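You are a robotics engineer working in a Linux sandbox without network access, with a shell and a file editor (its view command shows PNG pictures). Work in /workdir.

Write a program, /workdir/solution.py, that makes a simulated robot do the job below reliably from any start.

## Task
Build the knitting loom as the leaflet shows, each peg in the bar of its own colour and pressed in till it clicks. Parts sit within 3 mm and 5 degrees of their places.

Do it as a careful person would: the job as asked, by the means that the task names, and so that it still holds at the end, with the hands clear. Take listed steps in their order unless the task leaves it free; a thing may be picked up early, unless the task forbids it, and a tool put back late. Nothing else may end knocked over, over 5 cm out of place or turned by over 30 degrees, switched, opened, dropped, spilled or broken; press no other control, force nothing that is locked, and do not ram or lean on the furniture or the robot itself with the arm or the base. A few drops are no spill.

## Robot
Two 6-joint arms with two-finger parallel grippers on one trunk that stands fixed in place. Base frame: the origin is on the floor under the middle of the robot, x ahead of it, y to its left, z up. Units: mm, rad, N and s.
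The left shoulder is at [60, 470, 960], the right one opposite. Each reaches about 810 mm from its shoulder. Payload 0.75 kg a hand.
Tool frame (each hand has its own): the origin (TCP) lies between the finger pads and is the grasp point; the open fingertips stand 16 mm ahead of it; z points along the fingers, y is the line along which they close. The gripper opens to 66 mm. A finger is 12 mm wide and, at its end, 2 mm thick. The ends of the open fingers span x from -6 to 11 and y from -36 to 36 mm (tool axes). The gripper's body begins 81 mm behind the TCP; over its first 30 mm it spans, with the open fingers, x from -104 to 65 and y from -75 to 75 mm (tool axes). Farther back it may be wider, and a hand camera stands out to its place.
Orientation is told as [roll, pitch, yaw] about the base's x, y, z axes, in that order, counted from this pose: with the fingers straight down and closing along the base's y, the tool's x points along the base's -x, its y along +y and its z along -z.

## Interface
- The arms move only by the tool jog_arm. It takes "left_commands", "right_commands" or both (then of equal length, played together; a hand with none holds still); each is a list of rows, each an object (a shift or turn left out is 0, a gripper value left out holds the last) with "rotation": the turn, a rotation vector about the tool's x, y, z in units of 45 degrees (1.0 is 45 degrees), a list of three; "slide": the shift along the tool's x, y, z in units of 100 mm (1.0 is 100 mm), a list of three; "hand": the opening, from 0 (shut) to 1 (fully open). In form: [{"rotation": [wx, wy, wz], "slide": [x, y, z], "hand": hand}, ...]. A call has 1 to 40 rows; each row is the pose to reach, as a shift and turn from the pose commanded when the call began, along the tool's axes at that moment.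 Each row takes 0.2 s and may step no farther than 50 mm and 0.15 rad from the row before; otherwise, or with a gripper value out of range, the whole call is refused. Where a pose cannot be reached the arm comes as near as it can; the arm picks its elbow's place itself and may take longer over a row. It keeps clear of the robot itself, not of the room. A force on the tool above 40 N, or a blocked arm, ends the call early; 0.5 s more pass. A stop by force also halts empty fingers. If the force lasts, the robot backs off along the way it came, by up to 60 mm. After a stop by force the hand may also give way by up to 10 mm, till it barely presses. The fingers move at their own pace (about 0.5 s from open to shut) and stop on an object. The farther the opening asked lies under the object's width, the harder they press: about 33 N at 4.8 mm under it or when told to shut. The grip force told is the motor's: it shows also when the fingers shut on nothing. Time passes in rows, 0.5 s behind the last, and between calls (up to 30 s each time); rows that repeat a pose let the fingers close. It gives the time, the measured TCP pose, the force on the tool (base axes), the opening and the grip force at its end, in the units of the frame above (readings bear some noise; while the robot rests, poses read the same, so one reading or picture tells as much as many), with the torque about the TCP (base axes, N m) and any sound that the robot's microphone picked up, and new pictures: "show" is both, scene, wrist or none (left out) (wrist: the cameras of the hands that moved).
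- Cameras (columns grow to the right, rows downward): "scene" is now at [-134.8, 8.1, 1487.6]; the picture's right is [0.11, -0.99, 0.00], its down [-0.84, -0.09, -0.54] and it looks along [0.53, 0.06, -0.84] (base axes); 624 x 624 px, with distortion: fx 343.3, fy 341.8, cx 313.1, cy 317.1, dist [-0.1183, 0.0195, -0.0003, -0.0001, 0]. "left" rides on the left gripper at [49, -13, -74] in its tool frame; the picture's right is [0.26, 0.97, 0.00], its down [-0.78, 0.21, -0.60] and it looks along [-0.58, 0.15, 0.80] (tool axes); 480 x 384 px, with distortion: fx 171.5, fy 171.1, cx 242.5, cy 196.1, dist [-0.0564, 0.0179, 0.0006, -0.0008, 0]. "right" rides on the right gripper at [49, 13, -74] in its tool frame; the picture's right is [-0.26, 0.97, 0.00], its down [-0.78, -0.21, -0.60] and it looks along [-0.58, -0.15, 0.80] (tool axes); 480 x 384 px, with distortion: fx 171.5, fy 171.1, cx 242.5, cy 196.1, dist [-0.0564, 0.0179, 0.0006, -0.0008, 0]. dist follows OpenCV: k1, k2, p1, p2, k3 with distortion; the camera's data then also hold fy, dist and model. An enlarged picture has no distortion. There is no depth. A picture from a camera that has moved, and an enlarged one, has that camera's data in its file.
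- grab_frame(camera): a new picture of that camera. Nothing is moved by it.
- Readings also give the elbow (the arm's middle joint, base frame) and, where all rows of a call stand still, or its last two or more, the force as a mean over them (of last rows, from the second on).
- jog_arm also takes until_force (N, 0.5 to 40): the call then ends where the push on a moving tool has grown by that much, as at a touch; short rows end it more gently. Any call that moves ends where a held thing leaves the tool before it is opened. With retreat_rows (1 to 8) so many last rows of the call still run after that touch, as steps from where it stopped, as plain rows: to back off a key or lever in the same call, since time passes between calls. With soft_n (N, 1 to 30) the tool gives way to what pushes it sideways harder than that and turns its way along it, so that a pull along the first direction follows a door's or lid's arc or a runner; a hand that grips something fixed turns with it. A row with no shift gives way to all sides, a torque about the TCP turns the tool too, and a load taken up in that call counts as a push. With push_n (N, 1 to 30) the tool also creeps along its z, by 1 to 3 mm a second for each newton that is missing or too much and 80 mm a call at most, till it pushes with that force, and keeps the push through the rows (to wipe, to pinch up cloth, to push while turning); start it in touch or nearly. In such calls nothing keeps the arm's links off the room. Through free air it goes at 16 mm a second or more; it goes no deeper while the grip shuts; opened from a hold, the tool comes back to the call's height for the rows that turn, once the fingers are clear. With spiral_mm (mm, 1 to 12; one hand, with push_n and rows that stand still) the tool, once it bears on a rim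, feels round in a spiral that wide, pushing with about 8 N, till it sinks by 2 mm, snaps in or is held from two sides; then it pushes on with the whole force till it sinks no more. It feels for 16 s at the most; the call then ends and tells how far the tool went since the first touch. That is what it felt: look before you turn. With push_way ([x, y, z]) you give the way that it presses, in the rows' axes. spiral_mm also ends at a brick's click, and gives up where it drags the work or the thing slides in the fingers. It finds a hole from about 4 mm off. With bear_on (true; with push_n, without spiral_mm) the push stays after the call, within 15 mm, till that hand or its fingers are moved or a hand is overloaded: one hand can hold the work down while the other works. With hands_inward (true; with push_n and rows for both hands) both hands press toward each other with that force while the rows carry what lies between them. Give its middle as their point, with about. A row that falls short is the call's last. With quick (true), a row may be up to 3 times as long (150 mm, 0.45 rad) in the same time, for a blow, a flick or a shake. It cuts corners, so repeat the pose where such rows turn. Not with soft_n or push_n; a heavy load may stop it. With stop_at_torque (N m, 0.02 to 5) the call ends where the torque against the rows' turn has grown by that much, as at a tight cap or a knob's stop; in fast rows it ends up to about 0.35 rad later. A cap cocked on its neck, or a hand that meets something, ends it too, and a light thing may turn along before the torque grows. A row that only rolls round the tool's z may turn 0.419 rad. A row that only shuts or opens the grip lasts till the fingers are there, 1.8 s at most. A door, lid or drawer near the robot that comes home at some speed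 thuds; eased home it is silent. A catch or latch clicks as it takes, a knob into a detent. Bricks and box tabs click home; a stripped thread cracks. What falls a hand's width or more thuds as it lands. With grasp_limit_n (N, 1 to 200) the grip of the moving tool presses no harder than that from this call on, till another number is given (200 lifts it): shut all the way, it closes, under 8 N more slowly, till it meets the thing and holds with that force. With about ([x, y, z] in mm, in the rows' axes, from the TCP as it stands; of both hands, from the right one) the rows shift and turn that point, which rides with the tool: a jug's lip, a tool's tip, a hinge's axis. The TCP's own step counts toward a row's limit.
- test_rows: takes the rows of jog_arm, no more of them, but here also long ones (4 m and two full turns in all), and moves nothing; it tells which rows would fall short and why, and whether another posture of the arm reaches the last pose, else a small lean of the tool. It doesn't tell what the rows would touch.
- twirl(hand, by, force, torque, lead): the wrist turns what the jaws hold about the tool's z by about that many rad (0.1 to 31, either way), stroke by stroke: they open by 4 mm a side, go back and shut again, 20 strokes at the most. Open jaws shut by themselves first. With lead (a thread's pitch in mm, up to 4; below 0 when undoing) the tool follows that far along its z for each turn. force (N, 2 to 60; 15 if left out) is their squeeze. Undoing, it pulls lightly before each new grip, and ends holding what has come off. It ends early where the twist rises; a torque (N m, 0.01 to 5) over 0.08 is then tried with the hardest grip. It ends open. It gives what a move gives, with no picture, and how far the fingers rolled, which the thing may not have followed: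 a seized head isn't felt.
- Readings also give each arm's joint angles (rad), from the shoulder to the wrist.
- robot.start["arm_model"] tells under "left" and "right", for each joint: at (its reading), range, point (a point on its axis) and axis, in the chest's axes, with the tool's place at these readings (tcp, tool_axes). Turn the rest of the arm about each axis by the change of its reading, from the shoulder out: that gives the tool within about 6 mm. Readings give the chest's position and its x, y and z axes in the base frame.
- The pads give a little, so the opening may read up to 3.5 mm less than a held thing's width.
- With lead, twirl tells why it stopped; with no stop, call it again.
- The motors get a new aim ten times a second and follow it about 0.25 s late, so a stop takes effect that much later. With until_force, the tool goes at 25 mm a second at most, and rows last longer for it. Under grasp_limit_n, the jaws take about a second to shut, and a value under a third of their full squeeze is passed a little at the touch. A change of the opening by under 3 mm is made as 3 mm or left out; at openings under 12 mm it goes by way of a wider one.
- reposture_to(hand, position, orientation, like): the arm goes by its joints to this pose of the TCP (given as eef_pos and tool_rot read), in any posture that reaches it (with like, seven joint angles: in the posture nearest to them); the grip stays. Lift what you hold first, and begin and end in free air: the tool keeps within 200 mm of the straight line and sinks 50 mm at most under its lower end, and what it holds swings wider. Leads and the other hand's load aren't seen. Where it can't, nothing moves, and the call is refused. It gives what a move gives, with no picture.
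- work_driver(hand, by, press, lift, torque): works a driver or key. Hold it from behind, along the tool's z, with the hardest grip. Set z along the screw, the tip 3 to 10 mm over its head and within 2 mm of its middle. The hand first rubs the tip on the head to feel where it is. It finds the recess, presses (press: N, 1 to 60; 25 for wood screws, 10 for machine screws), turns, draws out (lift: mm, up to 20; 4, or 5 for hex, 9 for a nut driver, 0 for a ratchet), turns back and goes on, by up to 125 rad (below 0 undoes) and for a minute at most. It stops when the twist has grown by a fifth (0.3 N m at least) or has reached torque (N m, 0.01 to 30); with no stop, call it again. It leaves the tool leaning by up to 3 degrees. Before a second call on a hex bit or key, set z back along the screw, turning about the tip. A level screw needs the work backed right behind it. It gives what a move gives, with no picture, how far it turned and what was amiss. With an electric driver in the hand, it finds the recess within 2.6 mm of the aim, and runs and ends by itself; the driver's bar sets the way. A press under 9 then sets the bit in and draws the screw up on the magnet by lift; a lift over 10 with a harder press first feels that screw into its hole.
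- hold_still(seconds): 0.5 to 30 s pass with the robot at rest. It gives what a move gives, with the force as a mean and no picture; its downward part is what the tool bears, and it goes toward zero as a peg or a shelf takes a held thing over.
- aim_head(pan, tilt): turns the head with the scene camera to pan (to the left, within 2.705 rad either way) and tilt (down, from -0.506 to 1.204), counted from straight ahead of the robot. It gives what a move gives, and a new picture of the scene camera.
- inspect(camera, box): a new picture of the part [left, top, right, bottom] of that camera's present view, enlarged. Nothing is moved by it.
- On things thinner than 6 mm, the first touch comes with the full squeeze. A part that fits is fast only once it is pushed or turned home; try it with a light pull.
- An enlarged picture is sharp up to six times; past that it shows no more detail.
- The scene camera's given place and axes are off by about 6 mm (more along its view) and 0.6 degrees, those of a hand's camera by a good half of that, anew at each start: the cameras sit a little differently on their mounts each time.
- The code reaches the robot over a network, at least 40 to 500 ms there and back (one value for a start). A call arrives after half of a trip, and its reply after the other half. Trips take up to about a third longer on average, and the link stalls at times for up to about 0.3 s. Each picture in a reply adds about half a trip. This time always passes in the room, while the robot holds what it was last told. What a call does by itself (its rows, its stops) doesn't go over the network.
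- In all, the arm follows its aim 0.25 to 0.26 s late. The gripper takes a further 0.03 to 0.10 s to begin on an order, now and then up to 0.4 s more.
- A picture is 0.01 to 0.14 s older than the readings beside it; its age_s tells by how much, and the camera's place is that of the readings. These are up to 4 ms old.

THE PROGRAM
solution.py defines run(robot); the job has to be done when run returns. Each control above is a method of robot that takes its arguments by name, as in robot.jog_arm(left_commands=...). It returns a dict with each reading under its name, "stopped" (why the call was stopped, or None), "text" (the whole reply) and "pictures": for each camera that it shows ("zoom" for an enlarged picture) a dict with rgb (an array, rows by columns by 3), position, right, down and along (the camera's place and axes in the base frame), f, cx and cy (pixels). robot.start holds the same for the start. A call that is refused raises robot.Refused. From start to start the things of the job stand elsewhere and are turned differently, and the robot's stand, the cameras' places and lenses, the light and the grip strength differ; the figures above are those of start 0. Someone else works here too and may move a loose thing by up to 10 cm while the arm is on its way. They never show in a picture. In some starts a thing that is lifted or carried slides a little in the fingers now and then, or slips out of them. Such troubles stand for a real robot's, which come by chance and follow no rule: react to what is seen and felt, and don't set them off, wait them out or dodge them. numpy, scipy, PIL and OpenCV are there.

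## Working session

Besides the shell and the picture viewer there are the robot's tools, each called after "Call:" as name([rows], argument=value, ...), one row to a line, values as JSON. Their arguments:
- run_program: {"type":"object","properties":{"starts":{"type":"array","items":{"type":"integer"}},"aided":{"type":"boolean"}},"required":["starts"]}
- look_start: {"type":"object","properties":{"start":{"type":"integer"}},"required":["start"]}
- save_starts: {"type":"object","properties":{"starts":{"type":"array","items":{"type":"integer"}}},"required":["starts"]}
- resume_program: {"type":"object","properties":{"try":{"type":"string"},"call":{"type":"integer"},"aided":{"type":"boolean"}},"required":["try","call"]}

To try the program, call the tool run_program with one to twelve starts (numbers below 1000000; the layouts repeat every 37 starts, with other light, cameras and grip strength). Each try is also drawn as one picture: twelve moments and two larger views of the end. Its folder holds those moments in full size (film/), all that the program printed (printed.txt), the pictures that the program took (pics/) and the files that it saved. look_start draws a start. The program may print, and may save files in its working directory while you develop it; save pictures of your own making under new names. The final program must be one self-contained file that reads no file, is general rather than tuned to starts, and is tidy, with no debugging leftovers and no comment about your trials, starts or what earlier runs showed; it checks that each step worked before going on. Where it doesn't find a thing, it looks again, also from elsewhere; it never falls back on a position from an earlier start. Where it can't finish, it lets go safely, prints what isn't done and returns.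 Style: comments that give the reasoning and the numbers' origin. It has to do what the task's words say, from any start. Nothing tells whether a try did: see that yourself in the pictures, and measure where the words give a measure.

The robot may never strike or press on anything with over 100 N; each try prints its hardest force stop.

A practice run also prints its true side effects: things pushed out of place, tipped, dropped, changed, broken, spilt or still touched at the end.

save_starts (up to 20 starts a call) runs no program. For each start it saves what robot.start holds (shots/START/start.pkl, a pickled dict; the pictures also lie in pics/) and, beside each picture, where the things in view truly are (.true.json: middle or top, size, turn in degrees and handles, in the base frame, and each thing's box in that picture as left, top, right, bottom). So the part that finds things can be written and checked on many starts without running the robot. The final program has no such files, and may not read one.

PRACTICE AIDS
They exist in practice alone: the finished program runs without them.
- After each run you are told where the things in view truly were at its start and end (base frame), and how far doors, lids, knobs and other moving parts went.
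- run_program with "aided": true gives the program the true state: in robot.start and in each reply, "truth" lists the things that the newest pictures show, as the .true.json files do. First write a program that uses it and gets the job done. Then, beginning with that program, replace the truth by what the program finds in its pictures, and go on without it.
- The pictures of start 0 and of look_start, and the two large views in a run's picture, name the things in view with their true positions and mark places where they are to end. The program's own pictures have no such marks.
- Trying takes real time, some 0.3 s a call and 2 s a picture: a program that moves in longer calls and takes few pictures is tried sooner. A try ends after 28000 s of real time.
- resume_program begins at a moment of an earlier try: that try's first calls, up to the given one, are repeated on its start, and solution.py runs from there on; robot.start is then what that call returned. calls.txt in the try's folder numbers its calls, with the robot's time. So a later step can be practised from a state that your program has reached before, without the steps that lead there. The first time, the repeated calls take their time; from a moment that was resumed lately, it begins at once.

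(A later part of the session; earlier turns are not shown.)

```bash
cd /workdir; cat src/c_vision.py src/d_hand.py
```

```text
# ---------------------------------------------------------------- vision

# The shares of red, green and blue in each label's colour.
TINTS = np.array([(0.35, 0.35, 0.30), (0.09, 0.46, 0.45), (0.51, 0.21, 0.28), (0.55, 0.41, 0.04),
                  (0.36, 0.16, 0.48), (0.45, 0.33, 0.22), (0.33, 0.33, 0.33), (0.33, 0.33, 0.33)])


def classify(image):
    """A colour label for each pixel; the table's greyish green stays 0."""
    hsv = cv2.cvtColor(cv2.GaussianBlur(image, (0, 0), 0.6) / 255, cv2.COLOR_RGB2HSV)
    hue, saturation, value = cv2.split(hsv)
    chroma = saturation * value
    labels = np.zeros(hue.shape, np.uint8)
    labels[(value < 0.3) & (chroma < 0.13)] = DARK
    # Later rules win. Shade, glare and the light thrown back by the rack all shift a colour.
    for label, low, high, least_saturation, least_chroma in (
            (WOOD, 15, 48, 0.25, 0.12), (WOOD, 48, 72, 0.2, 0.16), (TEAL, 135, 205, 0.3, 0.05),
            (YELLOW, 41, 70, 0.48, 0.2), (YELLOW, 33, 70, 0.68, 0.1), (PURPLE, 250, 328, 0.35, 0.045),
            (PINK, 328, 368, 0.4, 0.09), (PINK, 310, 368, 0.2, 0.22)):
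        labels[((hue - low) % 360 < high - low) & (saturation > least_saturation)
               & (chroma > least_chroma)] = label
    return labels


class View:
    """One picture with its lens; T is the camera's pose, as reported until it is set."""

    def __init__(self, picture, gain=1.0):
        self.image = (picture["rgb"] * gain).astype(np.float32)
        self.light, self.labels = self.image ** 1.7, classify(self.image)
        self.size = np.array(self.labels.shape[::-1])
        self.focal = np.array([picture["f"], picture.get("fy", picture["f"])])
        self.middle = np.array([picture["cx"], picture["cy"]])
        self.distortion = picture.get("dist", np.zeros(5))
        self.T = from_axes([picture["right"], picture["down"], picture["along"]],
                           picture["position"])

    def project(self, points):
        """Pixels of points in the base frame; what is behind the camera lands outside."""
        local = apply(inverse(self.T), points)
        x, y = (local[..., i] / np.maximum(local[..., 2], 1e-3) for i in (0, 1))
        k1, k2, p1, p2 = self.distortion[:4]
        r2 = np.minimum(x * x + y * y, 4.0)
        k = 1 + k1 * r2 + k2 * r2 * r2
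        bent = np.stack([x * k + 2 * p1 * x * y + p2 * (r2 + 2 * x * x),
                         y * k + 2 * p2 * x * y + p1 * (r2 + 2 * y * y)], -1)
        return np.where(local[..., 2:] > 20, bent * self.focal + self.middle, -1e3)

    def labels_at(self, pixels):
        """Outside the picture counts as DARK: hidden, like what is behind the robot."""
        return cv2.remap(self.labels, np.clip(pixels, -1e3, 1e4).astype(np.float32), None,
                         cv2.INTER_NEAREST, borderValue=DARK)


def white_balance(view):
    """Gains that give the table one standard colour, whatever the light and the camera."""
    pixels = view.project(np.array([[(x, y, TABLE) for x in range(290, 680, 15)
                                     for y in range(-90, 220, 15)]]))
    column, row = pixels[view.labels_at(pixels) != DARK].round().astype(int).T
    if len(row) < 50:
        return np.ones(3)
    return np.array([160, 160, 140]) / np.median(view.image[row, column], 0)


def hidden_by(part, eye, points):
    centre, rays = apply(part.T, part.shape.centre) - eye, unit(points - eye)
    near = centre @ centre - (rays @ centre) ** 2 < part.shape.radius ** 2
    hidden = np.zeros(len(points), bool)
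    if near.any():
        back = inverse(part.T)
        hidden[near] = part.shape.blocks_sight(apply(back, eye), apply(back, points[near]))
    return hidden


def edge_strength(shades, rim, faint):
    """Shadows change the light and not the hue, so hue weighs more; a hole is only darker."""
    change = shades[:, 11:-9] - shades[:, 9:-11]
    grey = change.mean(2)
    strength = np.sqrt(((change - grey[..., None]) ** 2).sum(2) + 0.3 * grey ** 2)
    strength[rim], strength[faint] = 1.7 * np.maximum(-grey[rim], 0), 1.7 * abs(grey[faint])
    return strength


def find_edges(view, parts, screens, reach):
    """Seeks each visible point of the parts' outlines up to reach pixels across the outline.

    Gives the part's index, the point in its frame, the pixel found, the normal in the
    picture and whether an edge was found. Screens only hide things."""
    eye, rows = view.T[:3, 3], []
    for i, part in enumerate(parts):
        edge = part.shape.outline(apply(inverse(part.T), eye))
        R = part.T[:3, :3]
        rows.append(np.c_[edge[:, :3], apply(part.T, edge[:, :3]), edge[:, 3:6] @ R.T,
                          edge[:, 6:9] @ R.T, edge[:, 9], np.full((len(edge), 2), (i, part.colour))])
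    rows = np.vstack(rows)
    pixel = view.project(rows[:, 3:6])
    rows = rows[((pixel > 3) & (pixel < view.size - 4)).all(1) & ((rows[:, 12] == 0) | (reach <= 4))]
    local, point, tangent, out = np.split(rows[:, :12], 4, 1)
    rim, index, colour = rows[:, 12] > 0, *rows[:, 13:].T.astype(int)
    side = unit(np.cross(point - eye, tangent))
    side *= np.sign(dot(side, out))[:, None]
    # Against a thing of the same colour just behind it, an outline shows faintly or not at all.
    beside = point + side * np.linalg.norm(point - eye, axis=1)[:, None] * 1.5 / view.focal[0]
    keep, faint = colour != UNKNOWN, np.zeros(len(rows), bool)
    for other in list(parts) + list(screens):
        keep[keep] = ~hidden_by(other, eye, point[keep])
        alike = keep & ~rim & (colour == other.colour)
        faint[alike] |= hidden_by(other, eye, eye + 3 * (beside[alike] - eye))
    keep &= ~faint | (reach <= 4) & np.array([isinstance(part.shape, PegShape) for part in parts])[index]
    local, point, tangent, side, rim, faint, index, colour = (
        a[keep] for a in (local, point, tangent, side, rim, faint, index, colour))
    pixel = view.project(point)
    if not keep.any():
        return index, local, pixel, pixel, rim
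    normal = unit(view.project(point + 0.1 * tangent) - pixel)[:, ::-1] * (1, -1)
    normal *= np.sign(dot(normal, view.project(point + 0.1 * side) - pixel))[:, None]

    # Half-pixel samples across the outline, with 5 pixels to spare at both ends.
    offsets = np.arange(-reach - 5, reach + 5.1, 0.5)
    grid = (pixel[:, None] + offsets[:, None] * normal[:, None]).astype(np.float32)
    along = np.float32(normal[:, None, ::-1] * (1, -1))
    shades, light = (np.mean([cv2.remap(image, grid + step * along, None, cv2.INTER_CUBIC,
                                        borderMode=cv2.BORDER_REPLICATE) for step in (-1, 0, 1)], 0)
                     for image in (view.image, view.light))
    labels, offsets = view.labels_at(grid), offsets[10:-10]
    strength = edge_strength(shades, rim, faint)
    own = labels == colour[:, None]
    # A part's glow tints the table beside it, and the rack's glow turns a peg's side grey;
    # still the inner side of a true edge is the nearer to the part's colour.
    away = np.linalg.norm((shades + 10) / (shades + 10).sum(2, keepdims=True) - TINTS[colour, None], axis=2)
    nearer = away[:, 6:-14] < away[:, 14:-6] - 0.04
    inside = own[:, 7:-13] | own[:, 4:-16] | own[:, :-20]
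    inside |= (reach <= 4) & nearer & np.isin(labels[:, 6:-14], (0, DARK))
    outside = (rim | faint)[:, None] | ~own[:, 14:-6] | nearer
    peak = np.zeros_like(inside)
    peak[:, 1:-1] = (strength[:, 1:-1] >= strength[:, :-2]) & (strength[:, 1:-1] > strength[:, 2:])
    score = (inside & outside & peak & (strength > 10)) * strength / (1 + (1.5 * offsets / reach) ** 2)
    # Part of the blur comes before the camera's gamma, which shifts an edge towards its dark
    # side. With a power of 1.7 undone, light and dark parts show their true size.
    exact = edge_strength(light, rim, faint)
    row, found = np.arange(len(score)), score.max(1) > 0
    near = np.clip(score.argmax(1)[:, None] + np.arange(-2, 3), 1, len(offsets) - 2)
    best = near[row, exact[row[:, None], near].argmax(1)]
    before, at, after = (exact[row, best + k] for k in (-1, 0, 1))
    offset = offsets[best] + 0.25 * np.clip((before - after) / np.minimum(before - 2 * at + after, -1e-6), -1, 1)
    offset *= found
    # Deep shade and the robot's black parts tell nothing; and where a finger begins just
    # beyond the edge, it may be the finger's own.
    keep = found | (colour == DARK) | ~faint & (shades[:, shades.shape[1] // 2 - 2].max(1) > 70)
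    stride = 0.1 / dot(normal, view.project(point + 0.1 * side) - pixel)
    for screen in screens:
        keep &= ~hidden_by(screen, eye, point + side * (stride * (offset + 2))[:, None])
    return tuple(a[keep] for a in (index, local, pixel + offset[:, None] * normal, normal, found))


class Freedom:
    """Lets parts move together in a fit: along and about the axes of a frame that rides
    with the first of them, each with the spread that is to be expected (0: not at all)."""

    def __init__(self, members, spread, frame=None):
        self.members, self.spread, self.moved = members, np.array(spread, float), np.zeros(6)
        self.anchor = np.eye(4) if frame is None else inverse(members[0].T) @ frame

    def slopes(self, points, gradients):
        frame = self.members[0].T @ self.anchor
        R, arms = frame[:3, :3], points - frame[:3, 3]
        return np.c_[gradients @ R, np.cross(arms, gradients) @ R] * self.spread

    def move(self, step):
        self.moved += step
        frame, step = self.members[0].T @ self.anchor, step * self.spread
        change = frame @ pose(turn(step[3:]), step[:3]) @ inverse(frame)
        for member in self.members:
            member.T = change @ member.T


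def fit(view, parts, freedoms, reaches, screens=()):
    """Moves the parts till their outlines lie on the picture's edges, from coarse to fine."""
    for reach in reaches:
        index, local, pixel, normal, found = find_edges(view, parts, screens, reach)
        member = [np.array([part in freedom.members for part in parts])[index, None]
                  for freedom in freedoms]
        for softening in (2.0, 1.4, 1.0, None):
            T = np.array([part.T for part in parts])[index]
            points = np.einsum("nij,nj->ni", T[:, :3, :3], local) + T[:, :3, 3]
            shown = view.project(points)
            miss = dot(shown - pixel, normal)
            if softening is None:
                break
            gradients = np.stack([dot(view.project(points + 0.01 * axis) - shown, normal) * 100
                                  for axis in np.eye(3)], 1)
            J = np.hstack([f.slopes(points, gradients) * m for f, m in zip(freedoms, member)])
            # Far misses are other edges and count little. Neighbouring points err alike,
            # so each is trusted a third as much as its scatter alone would say.
            scatter = max(0.25, reach / 6) * softening
            weight = found / (1 + (miss / scatter) ** 2) / (3 * scatter) ** 2
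            step = -np.linalg.solve(J.T @ (J * weight[:, None]) + np.eye(J.shape[1]),
                                    J.T @ (weight * miss) + np.concatenate([f.moved for f in freedoms]))
            for freedom, piece in zip(freedoms, step.reshape(-1, 6)):
                freedom.move(piece)
    # A point fits within 1 pixel or 0.35 mm. The tally sums the normals' outer products,
    # of the points that should show and of those that fit.
    fits = found & (abs(miss) < np.maximum(1.0, 0.35 * np.linalg.norm(gradients, axis=1)))
    for i, part in enumerate(parts):
        part.tally = np.array([normal[rows].T @ normal[rows] for rows in (index == i, (index == i) & fits)])


def seen(*parts):
    """How many points of these parts' outlines should have shown in the last fit."""
    return sum(part.tally[0].trace() for part in parts)


def support(*parts):
    """The share of those points that fit. A bar that has slid lengthwise still fits along
    its sides, so the share is taken in the direction of the picture where it is worst."""
    shown, good = sum(part.tally for part in parts)
    return np.linalg.eigvals(np.linalg.solve(shown + np.eye(2), good + 0.5 * np.eye(2))).real.min()


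def shows(*parts):
    """In its place a part has 0.5 to 1, by blur and shade; out of it, 0.2 or less."""
    return seen(*parts) >= 20 and support(*parts) > 0.4


def rectangle(length, width, T=np.eye(4)):
    def beyond(u, v):
        local = apply(inverse(T), np.dstack([u, v, 0 * u]))
        return np.maximum(abs(local[..., 0]) - length / 2, abs(local[..., 1]) - width / 2)
    return beyond


def discs(centres, radius):
    return lambda u, v: np.min([np.hypot(u - x, v - y) for x, y in centres], 0) - radius


def search(view, layers, size, centre, radius, yaw=0.0, known=()):
    """Poses of a thing on the table, within a quarter turn of yaw, the likeliest first.

    Each layer is (colours, height, distance from a figure, gap): laid onto the plane at that
    height, the picture should show the colours in the figure and others from gap beyond
    it, which allows for side faces and camera error. What is hidden, or is one of the known
    parts, counts nothing."""
    cell = 2.0

    def grid(half):
        steps = np.arange(-(half // cell), half // cell + 1) * cell
        return np.meshgrid(steps, steps)

    (x, y), (u, v) = grid(radius + size / 2), grid(size / 2 + 25)
    yaws = yaw + np.arange(-30, 30) * np.pi / 60
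    scores = np.zeros((len(yaws),) + x.shape, np.float32)
    for colours, height, figure, gap in layers:
        plane = np.dstack([x + centre[0], y + centre[1], 0 * x + height])
        labels = view.labels_at(view.project(plane))
        for part in known:
            labels[hidden_by(part, view.T[:3, 3], plane.reshape(-1, 3)).reshape(x.shape)] = DARK
        own = np.isin(labels, colours).astype(np.float32)
        other = (labels != DARK) - own
        for score, a in zip(scores, yaws):
            beyond = figure(u * np.cos(a) + v * np.sin(a), v * np.cos(a) - u * np.sin(a))
            core, ring = beyond < 0, (beyond > gap) & (beyond < gap + 12)
            core, ring = core / core.sum(), ring / ring.sum()
            score += (cv2.filter2D(own, -1, core - ring, borderType=cv2.BORDER_CONSTANT)
                      - 0.5 * cv2.filter2D(other, -1, core, borderType=cv2.BORDER_CONSTANT))
    best, way = scores.max(0), scores.argmax(0)
    best[np.hypot(x, y) > radius] = 0
    poses = []
    while best.max() > 0.15:
        at = np.unravel_index(best.argmax(), best.shape)
        poses.append(flat(x[at] + centre[0], y[at] + centre[1], yaws[way[at]]))
        best[np.hypot(x - x[at], y - y[at]) < 30] = 0
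    return poses


# ---------------------------------------------------------------- one arm

FULL_OPENING = 66.0
JOINTS = [0, 1, 3, 4, 5, 6]         # the arm is told as seven joints; the third is fixed
STIFFNESS = np.array([60.0, 260.0, 380.0, 11.0, 180.0, 10.0])    # N m / rad, from pressing
WRIST = (0.0, 0.0, -200.0)          # the wrist's middle in the tool's frame
UPPER_ARM, FOREARM = 306.0, 300.0
STRETCH = 592.0                     # shoulder to wrist, at the most; the elbow is straight at 606


class Trouble(Exception):
    """A step did not go as it should."""


class Arm:
    """The arm's kinematics, from the model that the robot gives."""

    def __init__(self, start, side):
        model = start["arm_model"][side]
        chest = from_axes(start["chest axes"], start["chest position"])
        self.zero = np.array(model["at"])[JOINTS]
        self.points = apply(chest, np.array(model["point"])[JOINTS])
        self.axes = unit(np.array(model["axis"])[JOINTS]) @ chest[:3, :3].T
        self.tool = chest @ from_axes(model["tool_axes"], model["tcp"])
        self.shoulder = self.points[1]

    def forward(self, angles):
        """The tool's pose and its Jacobian."""
        T, points, axes = np.eye(4), [], []
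        for point, axis, angle in zip(self.points, self.axes, angles - self.zero):
            points.append(apply(T, point))
            axes.append(T[:3, :3] @ axis)
            R = turn(axis * angle)
            T = T @ pose(R, point - R @ point)
        T = T @ self.tool
        return T, np.c_[np.cross(axes, T[:3, 3] - points), axes].T

    def solve(self, T, angles):
        """Joint angles for a pose, near the given ones."""
        scale = np.repeat([1.0, 200.0], 3)
        for _ in range(40):
            reached, J = self.forward(angles)
            miss, J = difference(T, reached) * scale, J * scale[:, None]
            if np.linalg.norm(miss) < 0.01:
                break
            step = np.linalg.solve(J.T @ J + 0.5 * np.eye(6), J.T @ miss)
            angles = angles + step * min(1, 0.3 / abs(step).max())
        return angles

    def strain(self, T):
        """How awkward a pose is. With the elbow or the wrist nearly straight, small errors
        swing the joints widely; the tool's roll ends half a turn from straight ahead."""
        line = apply(T, WRIST) - self.shoulder
        span, out = np.linalg.norm(line), unit(line * (1, 1, 0))
        if span > STRETCH or abs(self.roll(T)) > 2.0:
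            return np.inf
        upper = np.arcsin(line[2] / span) + np.arccos(
            (UPPER_ARM ** 2 + span ** 2 - FOREARM ** 2) / (2 * UPPER_ARM * span))
        elbow = self.shoulder + UPPER_ARM * (out * np.cos(upper) + UP * np.sin(upper))
        bend = np.arccos(T[:3, 2] @ unit(apply(T, WRIST) - elbow))
        # On the left, the upper arm reaches over the leaflet: it is 265 mm high, and with
        # its near corner 240 mm from the shoulder the arm clears it by 10 mm at 0.3 rad.
        too_low = max(0.3 - upper, 0) * (elbow[1] > 280)
        return (max(span - 515, 0) / 35) ** 2 + (max(0.45 - bend, 0) / 0.15) ** 2 + (too_low / 0.012) ** 2

    def roll(self, T):
        """The tool's heading, counted from the arm's own."""
        return wrap(heading(np.cross(T[:3, 1], UP)) - heading(T[:3, 3] - self.shoulder))

    def drawn_in(self, T):
        """The pose, shifted towards the shoulder as far as is needed to reach it."""
        line = apply(T, WRIST) - self.shoulder
        excess = np.hypot(*line[:2]) - np.sqrt(STRETCH ** 2 - line[2] ** 2)
        return shift(-max(excess, 0) * unit(line * (1, 1, 0))) @ T


class Hand:
    """Keeps three poses of the tool apart: the command, the reading and the true one."""

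    def __init__(self, robot, side):
        self.robot, self.side, self.arm = robot, side, Arm(robot.start, side)
        self.note(robot.start)
        self.command, self.order = self.reading.copy(), FULL_OPENING
        self.error = np.zeros(6)    # from the reading to the true pose, found in pictures
        self.lag = np.r_[-7 * UP, 0, 0, 0]      # from the reading to the command, after coming down
        self.wide = View(robot.start["pictures"][side])
        self.told_camera = inverse(self.reading) @ self.wide.T
        self.camera, self.gain = self.told_camera.copy(), np.ones(3)
        self.slack = 0.04           # the shoulder's lag going down less that going up
        self.calibrated, self.located = False, False    # are camera and error known?
        self.held, self.grip = None, None       # a part, and its pose in the tool's frame
        self.taken_at = None                    # pose, error and lag when it was taken

    @property
    def pose(self):
        return nudged(self.reading, self.error)

    def note(self, reply):
        roll, pitch, yaw = reply[self.side + "_tool_rot"]
        self.reading = pose(turn([0, 0, yaw]) @ turn([0, pitch, 0]) @ turn([roll, 0, 0])
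                            @ FINGERS_DOWN, reply[self.side + "_eef_pos"])
        self.angles = np.array(reply[self.side + "_joint angles"])[JOINTS]
        self.force = np.array(reply[self.side + "_contact_force"])
        self.opening = reply[self.side + "_width"]

    def fingers(self):
        return Part(FingerShape(self.opening), self.pose)

    def look(self, points=None):
        """A picture of the hand's camera; with points, enlarged to just hold them."""
        if points is None:
            reply, name = self.robot.grab_frame(camera=self.side), self.side
        else:
            self.wide.T = self.pose @ self.camera
            box = box_around(self.wide, points)
            reply, name = self.robot.inspect(camera=self.side, box=box), "zoom"
        view = View(reply["pictures"][name], self.gain)
        self.reading = view.T @ inverse(self.told_camera)   # steadier than the pose told
        view.T = self.pose @ self.camera
        return view

    def find_fingers(self):
        """The camera sits some mm off its told place; the fingertips show by how much."""
        view, fingers = self.look(), self.fingers()
        fit(view, [fingers], [Freedom([fingers], [5, 5, 5, 0, 0, 0])], (16, 12, 8, 4, 3, 2))
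        if support(fingers) < 0.75:
            return False
        self.camera, self.gain = inverse(fingers.T) @ view.T, self.gain * white_balance(view)
        self.calibrated = True
        return True

    def send(self, commands, opening=None, speed=30.0, may_stop=False):
        """Plays straight lines through the commands, speed mm a row; gives what was heard."""
        self.order = self.order if opening is None else opening
        poses, last, heard = [], self.command, ""
        for command in commands:
            change = difference(command, last)
            count = int(max(np.linalg.norm(change[:3]) / speed, np.linalg.norm(change[3:]) / 0.12)) + 1
            poses += [nudged(last, change * (i + 1) / count) for i in range(count)]
            last = command
        for first in range(0, len(poses), 40):
            rows, back = [], inverse(self.command)
            for T in poses[first:first + 40]:
                rows.append({"slide": ((back @ T)[:3, 3] / 100).tolist(),
                             "rotation": (turn_vector(back @ T).round(7) / (np.pi / 4)).tolist(),
                             "hand": self.order / FULL_OPENING})
            reply = self.robot.jog_arm(**{self.side + "_commands": rows})
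            self.note(reply)
            heard += str(reply.get("heard", ""))
            self.command = self.reading.copy() if reply["stopped"] else T
            if reply["stopped"] and not may_stop:
                raise Trouble(reply["stopped"])
            if reply["stopped"]:
                break
        return heard

    def set_opening(self, opening):
        self.send([self.command] * 4, opening)

    def command_for(self, T):
        return nudged(nudged(T, -self.error), self.lag)

    def strain(self, T):
        return self.arm.strain(self.command_for(T))

    def with_joints(self, command, *change):
        """The command with the aims of its first joints changed."""
        change = np.pad(change, (0, 6 - len(change)))
        return self.arm.forward(self.arm.solve(command, self.angles) + change)[0]

    def shoulder_lag(self):
        return (self.arm.solve(self.command, self.angles) - self.arm.solve(self.reading, self.angles))[1]

    def travel(self, *poses, opening=None):
        """Through free air. The aim lies higher by the shoulder's slack, so that the hand
        never sags under these poses, and a wide turn goes by way of straight ahead."""
        commands, last = [], self.command
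        for T in poses:
            command = self.command_for(T)
            reach = (command[:3, 3] - self.arm.shoulder) * (1, 1, 0)
            command = self.arm.drawn_in(shift(self.slack * np.linalg.norm(reach) * UP) @ command)
            if abs(self.arm.roll(command) - self.arm.roll(last)) > 2.0:
                middle = (command[:3, 3] + last[:3, 3]) / 2
                commands.append(self.arm.drawn_in(
                    pose(tool_turn(heading(middle - self.arm.shoulder), 0.2), middle)))
            commands.append(command)
            last = command
        self.send(commands, opening)

    def come_down_to(self, T):
        """Friction leaves each joint trailing its aim. Backing each of the big ones off by
        more than its slack first (some 45 mm up and 8 aside) makes that lag repeat to about
        0.5 mm. The last leg slopes inward, which keeps a nearly straight elbow bending."""
        command = self.command_for(T)
        leg = 12 * UP + 4 * unit((command[:3, 3] - self.arm.shoulder) * (1, 1, 0))
        top = shift(leg) @ command
        away = apply(self.with_joints(top, 0.014, -self.slack - 0.02, -0.035), WRIST) - apply(top, WRIST)
        way = [shift(share * away) @ top for share in (1, 1, 1, 0.7, 0.45, 0.25, 0.1, 0)]
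        way += [shift(share * leg) @ command for share in (0.65, 0.3, 0)]
        if self.pose[2, 3] < T[2, 3] + 6:
            way.insert(0, shift(8 * UP) @ self.with_joints(self.command, 0, -self.slack))
        self.send(way, speed=25.0)

    def learn_lag(self, share):
        """After a picture: the pose told with it differs by 1 or 2 mm from that of a move."""
        self.lag += share * (difference(self.command, self.reading) - self.lag)

    def lower(self, distance, aside=(0, 0)):
        return self.send([shift(*aside, -distance) @ self.command], speed=3.0)

    def rise(self, height):
        """Straight up. The shoulder's slack is taken up first: while it sticks, the wrist
        alone would follow and drag the fingers several mm sideways."""
        going_down, taut = self.shoulder_lag(), self.with_joints(self.command, 0, -self.slack)
        self.send([taut] + [shift(z * UP) @ taut for z in (3, 7, 12, 18) if z < height]
                  + [self.arm.drawn_in(shift(height * UP) @ taut)], speed=20.0)
        self.slack += np.clip(going_down - self.shoulder_lag() - self.slack, -0.01, 0.01) / 2

    def press(self, command, force, point):
        """Presses straight down at point: each joint's aim is set ahead by its share of the
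        load. Merely aiming lower would push outward just as hard."""
        load = np.r_[-force * UP, np.cross(point - self.pose[:3, 3], -force * UP)]
        loaded = self.with_joints(command, *(load @ self.arm.forward(self.angles)[1] / 1000 / STIFFNESS))
        return self.send([loaded] * 3, speed=4.0, may_stop=True)


def box_around(view, points, margin=8):
    """A box of the picture's own shape around these points, enlarging six times at most."""
    pixels = np.clip(view.project(np.array(points)), 0, view.size)
    low, high = pixels.min(0) - margin, pixels.max(0) + margin
    size = view.size * np.clip(((high - low) / view.size).max(), 1 / 6, 1)
    corner = np.clip((low + high - size) / 2, 0, view.size - size)
    return np.r_[corner, corner + size].round().astype(int).tolist()


def about_pads(R):
    """A turn about the fingertips' pads, in the tool's frame."""
    return pose(R, PAD - R @ PAD)
```

```bash
cd /workdir; cat src/e_bench.py
```

```text
# ---------------------------------------------------------------- what lies where

# Search reaches in pixels, and the spread of the camera's pose (mm, rad), by how much is known.
FIRST_LOOK = (26, 18, 12, 8, 4, 2), 12.0, 0.06
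AFTER_TRAVEL = (20, 12, 8, 4, 2), 5.0, 0.025
CLOSE_LOOK = (12, 7, 4, 2), 1.5, 0.006
OUT_OF_SIGHT = flat(-2000, 0, 0)    # the pose of what has yet to be found
WORK_PLACE = (460, 70), 290         # middle and radius of what the two arms reach of the table


class Head:
    """The scene camera, aimed at the work place."""
    held = None

    def __init__(self, robot):
        self.robot, self.error, self.pan = robot, np.zeros(6), None
        self.reading = shift(450, 50, TABLE)    # its errors are reckoned about this point

    @property
    def pose(self):
        return nudged(self.reading, self.error)

    def aim(self, pan):
        if pan != self.pan:
            self.wide = View(self.robot.aim_head(pan=pan, tilt=0.9)["pictures"]["scene"])
            self.gain, self.pan = white_balance(self.wide), pan

    def look(self, points):
        reply = self.robot.inspect(camera="scene", box=box_around(self.wide, points))
        view = View(reply["pictures"]["zoom"], self.gain)
        view.T = self.pose @ inverse(self.reading) @ view.T
        return view


class Bench:
    """The parts as last seen, kept up to date from every picture."""

    def __init__(self):
        self.bars, self.rack, self.pegs, self.hands = {}, None, [], []
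        self.table, self.left = None, None      # the map of the table, and its last usable y
        self.doubt, self.dice = 0.0, np.random.default_rng(0)

    @property
    def parts(self):
        return [part for part in (*self.bars.values(), self.rack, *self.pegs) if part]

    def standing(self):
        return [part for part in self.parts if all(part is not hand.held for hand in self.hands)]

    def group(self, root):
        return [root] + [part for part in self.standing() if part.root is root and part is not root]

    def shows(self, part):
        """The rack and the loom are judged together with all that belongs to them."""
        return shows(*self.group(part))

    def free(self, host):
        """The holes of a bar or of the rack in which no peg stands, as poses in its frame."""
        pegs = [peg for peg in self.standing() if peg in self.pegs]
        return [socket for socket in (SLOTS if host is self.rack else SOCKETS)
                if all(peg.distance(apply(host.T @ socket, 20 * UP)) > 0 for peg in pegs)]

    def whim(self):
        """After a trouble, a random cost makes the next plan differ from the one that failed."""
        return self.doubt * self.dice.random()

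    def match(self, eye, view, focus, look):
        """Fits the camera and the parts to a picture. Nothing is changed unless all parts in
        focus are found. A hand sees other things too coarsely to update them."""
        reaches, distance, angle = look
        world, standing, spread = Part(None, np.eye(4)), self.standing(), np.repeat([distance, angle], 3)
        by_hand = isinstance(eye, Hand)
        if by_hand:
            near = {part.root for part in standing
                    if part in focus or np.hypot(*(part.middle - eye.pose[:3, 3])[:2]) < 100}
            standing = [part for part in standing if part.root in near]
            spread *= 1.0 if any(part in focus for part in standing) else 0.05
        freedoms = [Freedom([world] + standing, spread, shift(eye.pose[:3, 3]))]
        roots = [part for part in standing if not part.host]
        for root in roots:
            play = [2, 2, 3, 0.08, 0.08, 0.05] if root.perched else [2, 2, 0, 0, 0, 0.025]
            freedoms.append(Freedom(self.group(root), play, shift(root.middle)))
        for part in standing:
            if part in self.pegs and part.host and (part in focus or not by_hand and part.host is not self.rack):
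                freedoms.append(Freedom([part], [0.4, 0.4, 1.5, 0.02, 0.02, 0]))
            elif part in self.bars.values() and len(self.group(part.root)) > 1:
                play = [0.4, 0.4, 0, 0, 0, 0.006]       # of a bar in its notches
                freedoms.append(Freedom([part] + [p for p in self.pegs if p.host is part], play))
        parts = list(standing)
        if eye.held:
            # Between the pads a part can slide and swivel, but hardly move across them.
            eye.held.T = eye.pose @ eye.grip
            parts.append(eye.held)
            give = np.array([1, 0.3, 1, 0.003, 0.04, 0.015]) * distance ** 0.5
            freedoms.append(Freedom([eye.held], give, eye.pose @ shift(PAD)))
        before = {part: part.T for part in parts}
        fit(view, parts, freedoms, reaches, [eye.fingers()] if by_hand else [])
        back = inverse(world.T)
        found = all(self.shows(part) for part in focus)
        updated = [part.root for part in focus] if by_hand else [root for root in roots if self.shows(root)]
        for part in parts:
            part.T = back @ part.T if found and part.root in updated else before[part]
        if found:
            eye.error, view.T = difference(back @ eye.pose, eye.reading), back @ view.T
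            if eye.held:
                eye.grip = inverse(eye.pose) @ eye.held.T
        return found

    def locate(self, hand):
        """At first a hand may be 25 mm and 5 degrees off its reading. Of several guesses the
        one is kept with which most of the scene fits, so that a moved thing is outvoted."""
        view, (reaches, distance, angle) = hand.look(), FIRST_LOOK
        screens, best = [hand.fingers()], (80, None)
        if hand.held:
            screens.append(Part(hand.held.shape, hand.pose @ hand.grip))
        for x, y in product((0, -16, 16), repeat=2):
            world, parts = Part(None, np.eye(4)), [copy(part) for part in self.standing()]
            for part in [world] + parts:
                part.T = shift(x, y, 0) @ part.T
            fit(view, parts, [Freedom([world] + parts, np.repeat([distance, angle], 3),
                                      shift(hand.pose[:3, 3]))], reaches, screens)
            score = sum(seen(part) * support(part) for part in parts if shows(part))
            if score > best[0]:
                best = score, difference(inverse(world.T) @ hand.pose, hand.reading)
        if best[1] is None:
            raise Trouble("the hand's camera knows nothing that it sees")
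        hand.error, hand.located = best[1], True

    def seek(self, view, root):
        """Searches the head's picture for a thing that is not where it was, and moves it there."""
        members, back = self.group(root), inverse(root.T)
        if root is self.rack:
            slots = [(back @ peg.T)[:2, 3] for peg in members[1:]]
            layers = [([WOOD, *NAMES], TABLE + RACK_HEIGHT, rectangle(RACK_LENGTH, RACK_WIDTH), 8)]
            layers += [(list(NAMES), TABLE + 48, discs(slots, 6), 4)] if slots else []
        else:
            layers = [([bar.colour], TABLE + 10, rectangle(BAR_LENGTH, BAR_WIDTH, back @ bar.T), 8)
                      for bar in members if bar not in self.pegs]
        size = BAR_LENGTH if len(members) == 1 and root is not self.rack else 240
        offsets, best = [back @ part.T for part in members], (0.0, [part.T for part in members])
        for T in search(view, layers, size, *WORK_PLACE, heading(root.T[:3, 0]))[:3]:
            for part, offset in zip(members, offsets):
                part.T = T @ offset
            fit(view, members, [Freedom(members, [8, 8, 3, 0.03, 0.03, 0.1])], (12, 8, 4, 2))
            if shows(*members) and support(*members) > best[0]:
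                level = flat(*root.T[:2, 3], heading(root.T[:3, 0]))
                best = support(*members), [level @ offset for offset in offsets]
        for part, T in zip(members, best[1]):
            part.T = T
        if root.perched and best[0]:
            self.perch(view, root)
        return best[0] > 0

    def perch(self, view, part):
        """A fallen part that seems to lie in another lies on it, nearer along the line of sight."""
        axis = part.T[:3, 2] * 20 if part in self.pegs else part.T[:3, 0] * 60
        spine, sight = part.middle + np.outer(np.linspace(-1, 1, 21), axis), view.T[:3, 3] - part.middle
        for height in range(0, 60, 2):
            lift = sight * height / sight[2]
            if all(other.distance(spine + lift).min() > 0.6 * (part.middle[2] - TABLE)
                   for other in self.standing() if other is not part):
                break
        part.T, part.perched = shift(lift) @ part.T, height > 0

    def seek_peg(self, view, peg):
        """A peg that is not where it was has dropped into a free hole, or lies somewhere."""
        others = [part for part in self.standing() if part is not peg]
        spots = search(view, [([peg.colour], TABLE + 6, rectangle(PEG_LENGTH, 10), 4)], PEG_LENGTH,
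                       *WORK_PLACE, known=[part for part in others if part.colour == peg.colour])
        spots = [T for T in spots if self.room_on_table(T[:3, 3]) > 0][:3]
        guesses = [(T @ flip @ LYING, None) for T in spots for flip in (np.eye(4), HALF_TURN)]
        guesses += [(host.T @ socket, host) for host in others if host not in self.pegs
                    for socket in self.free(host)]
        best = 0.0, peg.T, peg.host, peg.perched
        for T, host in guesses:
            peg.T, peg.perched, play = T, False, [0.4, 0.4, 3, 0.02, 0.02, 0]
            if not host:
                self.perch(view, peg)
                play = [4, 4, 3, 0.2, 0.2, 0.1] if peg.perched else [4, 4, 0, 0, 0, 0.1]
            fit(view, [peg], [Freedom([peg], play, shift(peg.middle))], (7, 4, 2), others)
            if shows(peg) and seen(peg) * support(peg) > best[0]:
                best = seen(peg) * support(peg), peg.T, host, peg.perched
        score, peg.T, peg.host, peg.perched = best
        return score > 0

    def seek_held(self, hand, view, grips):
        """Tries these poses of the held part in the fingers, and keeps the one that fits."""
        part, best = hand.held, (0.0, hand.grip)
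        for grip, look in product(grips, (CLOSE_LOOK, FIRST_LOOK)):
            part.T = hand.pose @ grip
            give = Freedom([part], [4, 0.4, 4, 0.012, 0.15, 0.03], hand.pose @ shift(PAD))
            fit(view, [part], [give], look[0], [hand.fingers()])
            if shows(part) and support(part) > best[0]:
                best = support(part), inverse(hand.pose) @ part.T
            if best[0] > 0.85:
                break
        hand.grip = best[1]
        part.T = hand.pose @ hand.grip

    def observe(self, hand, focus, close=None, look=AFTER_TRAVEL):
        """Finds the parts in focus, and the one in the hand, in the hand's camera: in an
        enlarged picture about the points close, after a wide one where that is needed."""
        focus = list(focus) + ([hand.held] if hand.held else [])
        if close is not None and self.match(hand, hand.look(close), focus, CLOSE_LOOK):
            return
        view = hand.look()
        if not self.match(hand, view, focus, look):
            if hand.held and not shows(hand.held):
                self.seek_held(hand, view, [about_pads(turn([0, swivel, 0])) @ hand.grip
                                            for swivel in (0, -0.25, 0.25, -0.5, 0.5)])
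            if not self.match(hand, view, focus, FIRST_LOOK):
                raise Trouble("cannot make out the " + " and the ".join(
                    part.name for part in focus if not self.shows(part)))
        if close is not None:
            self.match(hand, hand.look(close), focus, CLOSE_LOOK)

    def review(self, head, view):
        """Finds again whatever has been moved or has fallen; False if something is missing."""
        self.match(head, view, [], AFTER_TRAVEL)
        moved = [part for part in self.standing() if not part.host and not self.shows(part)]
        gone = [peg for peg in self.pegs if peg in self.standing() and peg.host and self.shows(peg.root)
                and seen(peg) > 40 and support(peg) < 0.2]
        found = [(self.seek_peg if part in self.pegs else self.seek)(view, part) for part in moved]
        for peg in gone:
            self.seek_peg(view, peg)
        roots = [part for part in self.standing() if not part.host]
        return not moved + gone or all(found) and self.match(head, view, roots, CLOSE_LOOK)

    def discover(self, view):
        """The first finding of the bars, the rack and the colours of its pegs."""
        self.bars = {colour: Part(bar_shape(colour), OUT_OF_SIGHT) for colour in NAMES}
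        self.rack = Part(rack_shape(), OUT_OF_SIGHT)
        self.pegs = [Part(PegShape(), self.rack.T @ slot, self.rack) for slot in SLOTS]
        if not all(self.seek(view, part) for part in self.parts if not part.host):
            return False
        head = np.array([[(x, y, z) for x in (-3, 0, 3) for y in (-3, 0, 3) for z in (36, 42, 47)]])
        for peg in self.pegs:
            labels = view.labels_at(view.project(apply(peg.T, head)))
            peg.colour = max(NAMES, key=lambda colour: (labels == colour).sum())
        return [sum(peg.colour == colour for peg in self.pegs) for colour in NAMES] == [4, 4, 2, 2]

    def map_table(self, view):
        """How far each spot of the table is from its edge, the leaflet or another toy. Bare
        table has the table's colour and no sharp edges, but for the parts and their shadows."""
        x, y = np.meshgrid(np.arange(150, 800, 4.0), np.arange(-250, 450, 4.0), indexing="ij")
        spots, smooth = np.dstack([x, y, 0 * x + TABLE]), cv2.GaussianBlur(view.image, (0, 0), 1.2)
        slope = cv2.dilate(np.hypot(*np.gradient(smooth.mean(2))), np.ones((5, 5)))
        red, green, blue, slope = cv2.split(cv2.remap(
            np.dstack([smooth, slope]), view.project(spots).astype(np.float32), None, cv2.INTER_LINEAR))
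        covered = np.any([hidden_by(part, view.T[:3, 3], spots.reshape(-1, 3)) for part in self.parts], 0)
        from_parts = 4 * cv2.distanceTransform(np.uint8(~covered).reshape(x.shape), cv2.DIST_L2, 5)
        plain = (np.maximum(abs(red - green), abs(blue - 0.87 * green)) < 0.12 * green) & (green > 50)
        bare = np.uint8((plain | (from_parts < 13)) & ((slope < 5) | (from_parts < 28)))
        patches = cv2.connectedComponents(bare, connectivity=4)[1]
        bare = np.pad(np.uint8(patches == np.bincount(patches[bare > 0]).argmax()), 1)
        _, specks, sizes, _ = cv2.connectedComponentsWithStats(1 - bare)
        bare |= sizes[specks, cv2.CC_STAT_AREA] < 25
        inside, outside = (cv2.distanceTransform(mask, cv2.DIST_L2, 5) for mask in (bare, 1 - bare))
        self.table = 4 * (inside - outside)[1:-1, 1:-1]
        # The leaflet rises on the left; the gripper's body clears it where the bars lie.
        self.left = max(bar.middle[1] for bar in self.bars.values()) + 35

    def room_on_table(self, points):
        cell = np.clip((points[..., :2] - (150, -250)) // 4, 0, np.array(self.table.shape) - 1).astype(int)
        return self.table[cell[..., 0], cell[..., 1]]

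    def room(self, points, ignore=()):
        """The least distance of the points from the table, the parts and the leaflet, which
        rises 1.5 mm for each mm behind the left border of the bare table."""
        height, left = points[:, 2] - TABLE, (points[:, 0] > 290) & (points[:, 1] > 100)
        behind = np.maximum(-self.room_on_table(points), 0) * left
        least = (height - 1.5 * behind - 8 * (behind > 0)).min()
        for part in self.standing():
            near = np.linalg.norm(points - part.middle, axis=1) < part.shape.radius + 10
            if part not in ignore and near.any():
                least = min(least, part.distance(points[near]).min())
        return least

    def height_over(self, start, end, width):
        """The top of whatever stands within width of the straight way from start to end."""
        way = np.linspace(start, end, 20) * (1, 1, 0)
        tops = [part.middle[2] + part.shape.centre[2] + 2 for part in self.standing()
                if part.distance(way + UP * part.middle[2]).min() < width]
        return max(tops, default=TABLE)
```

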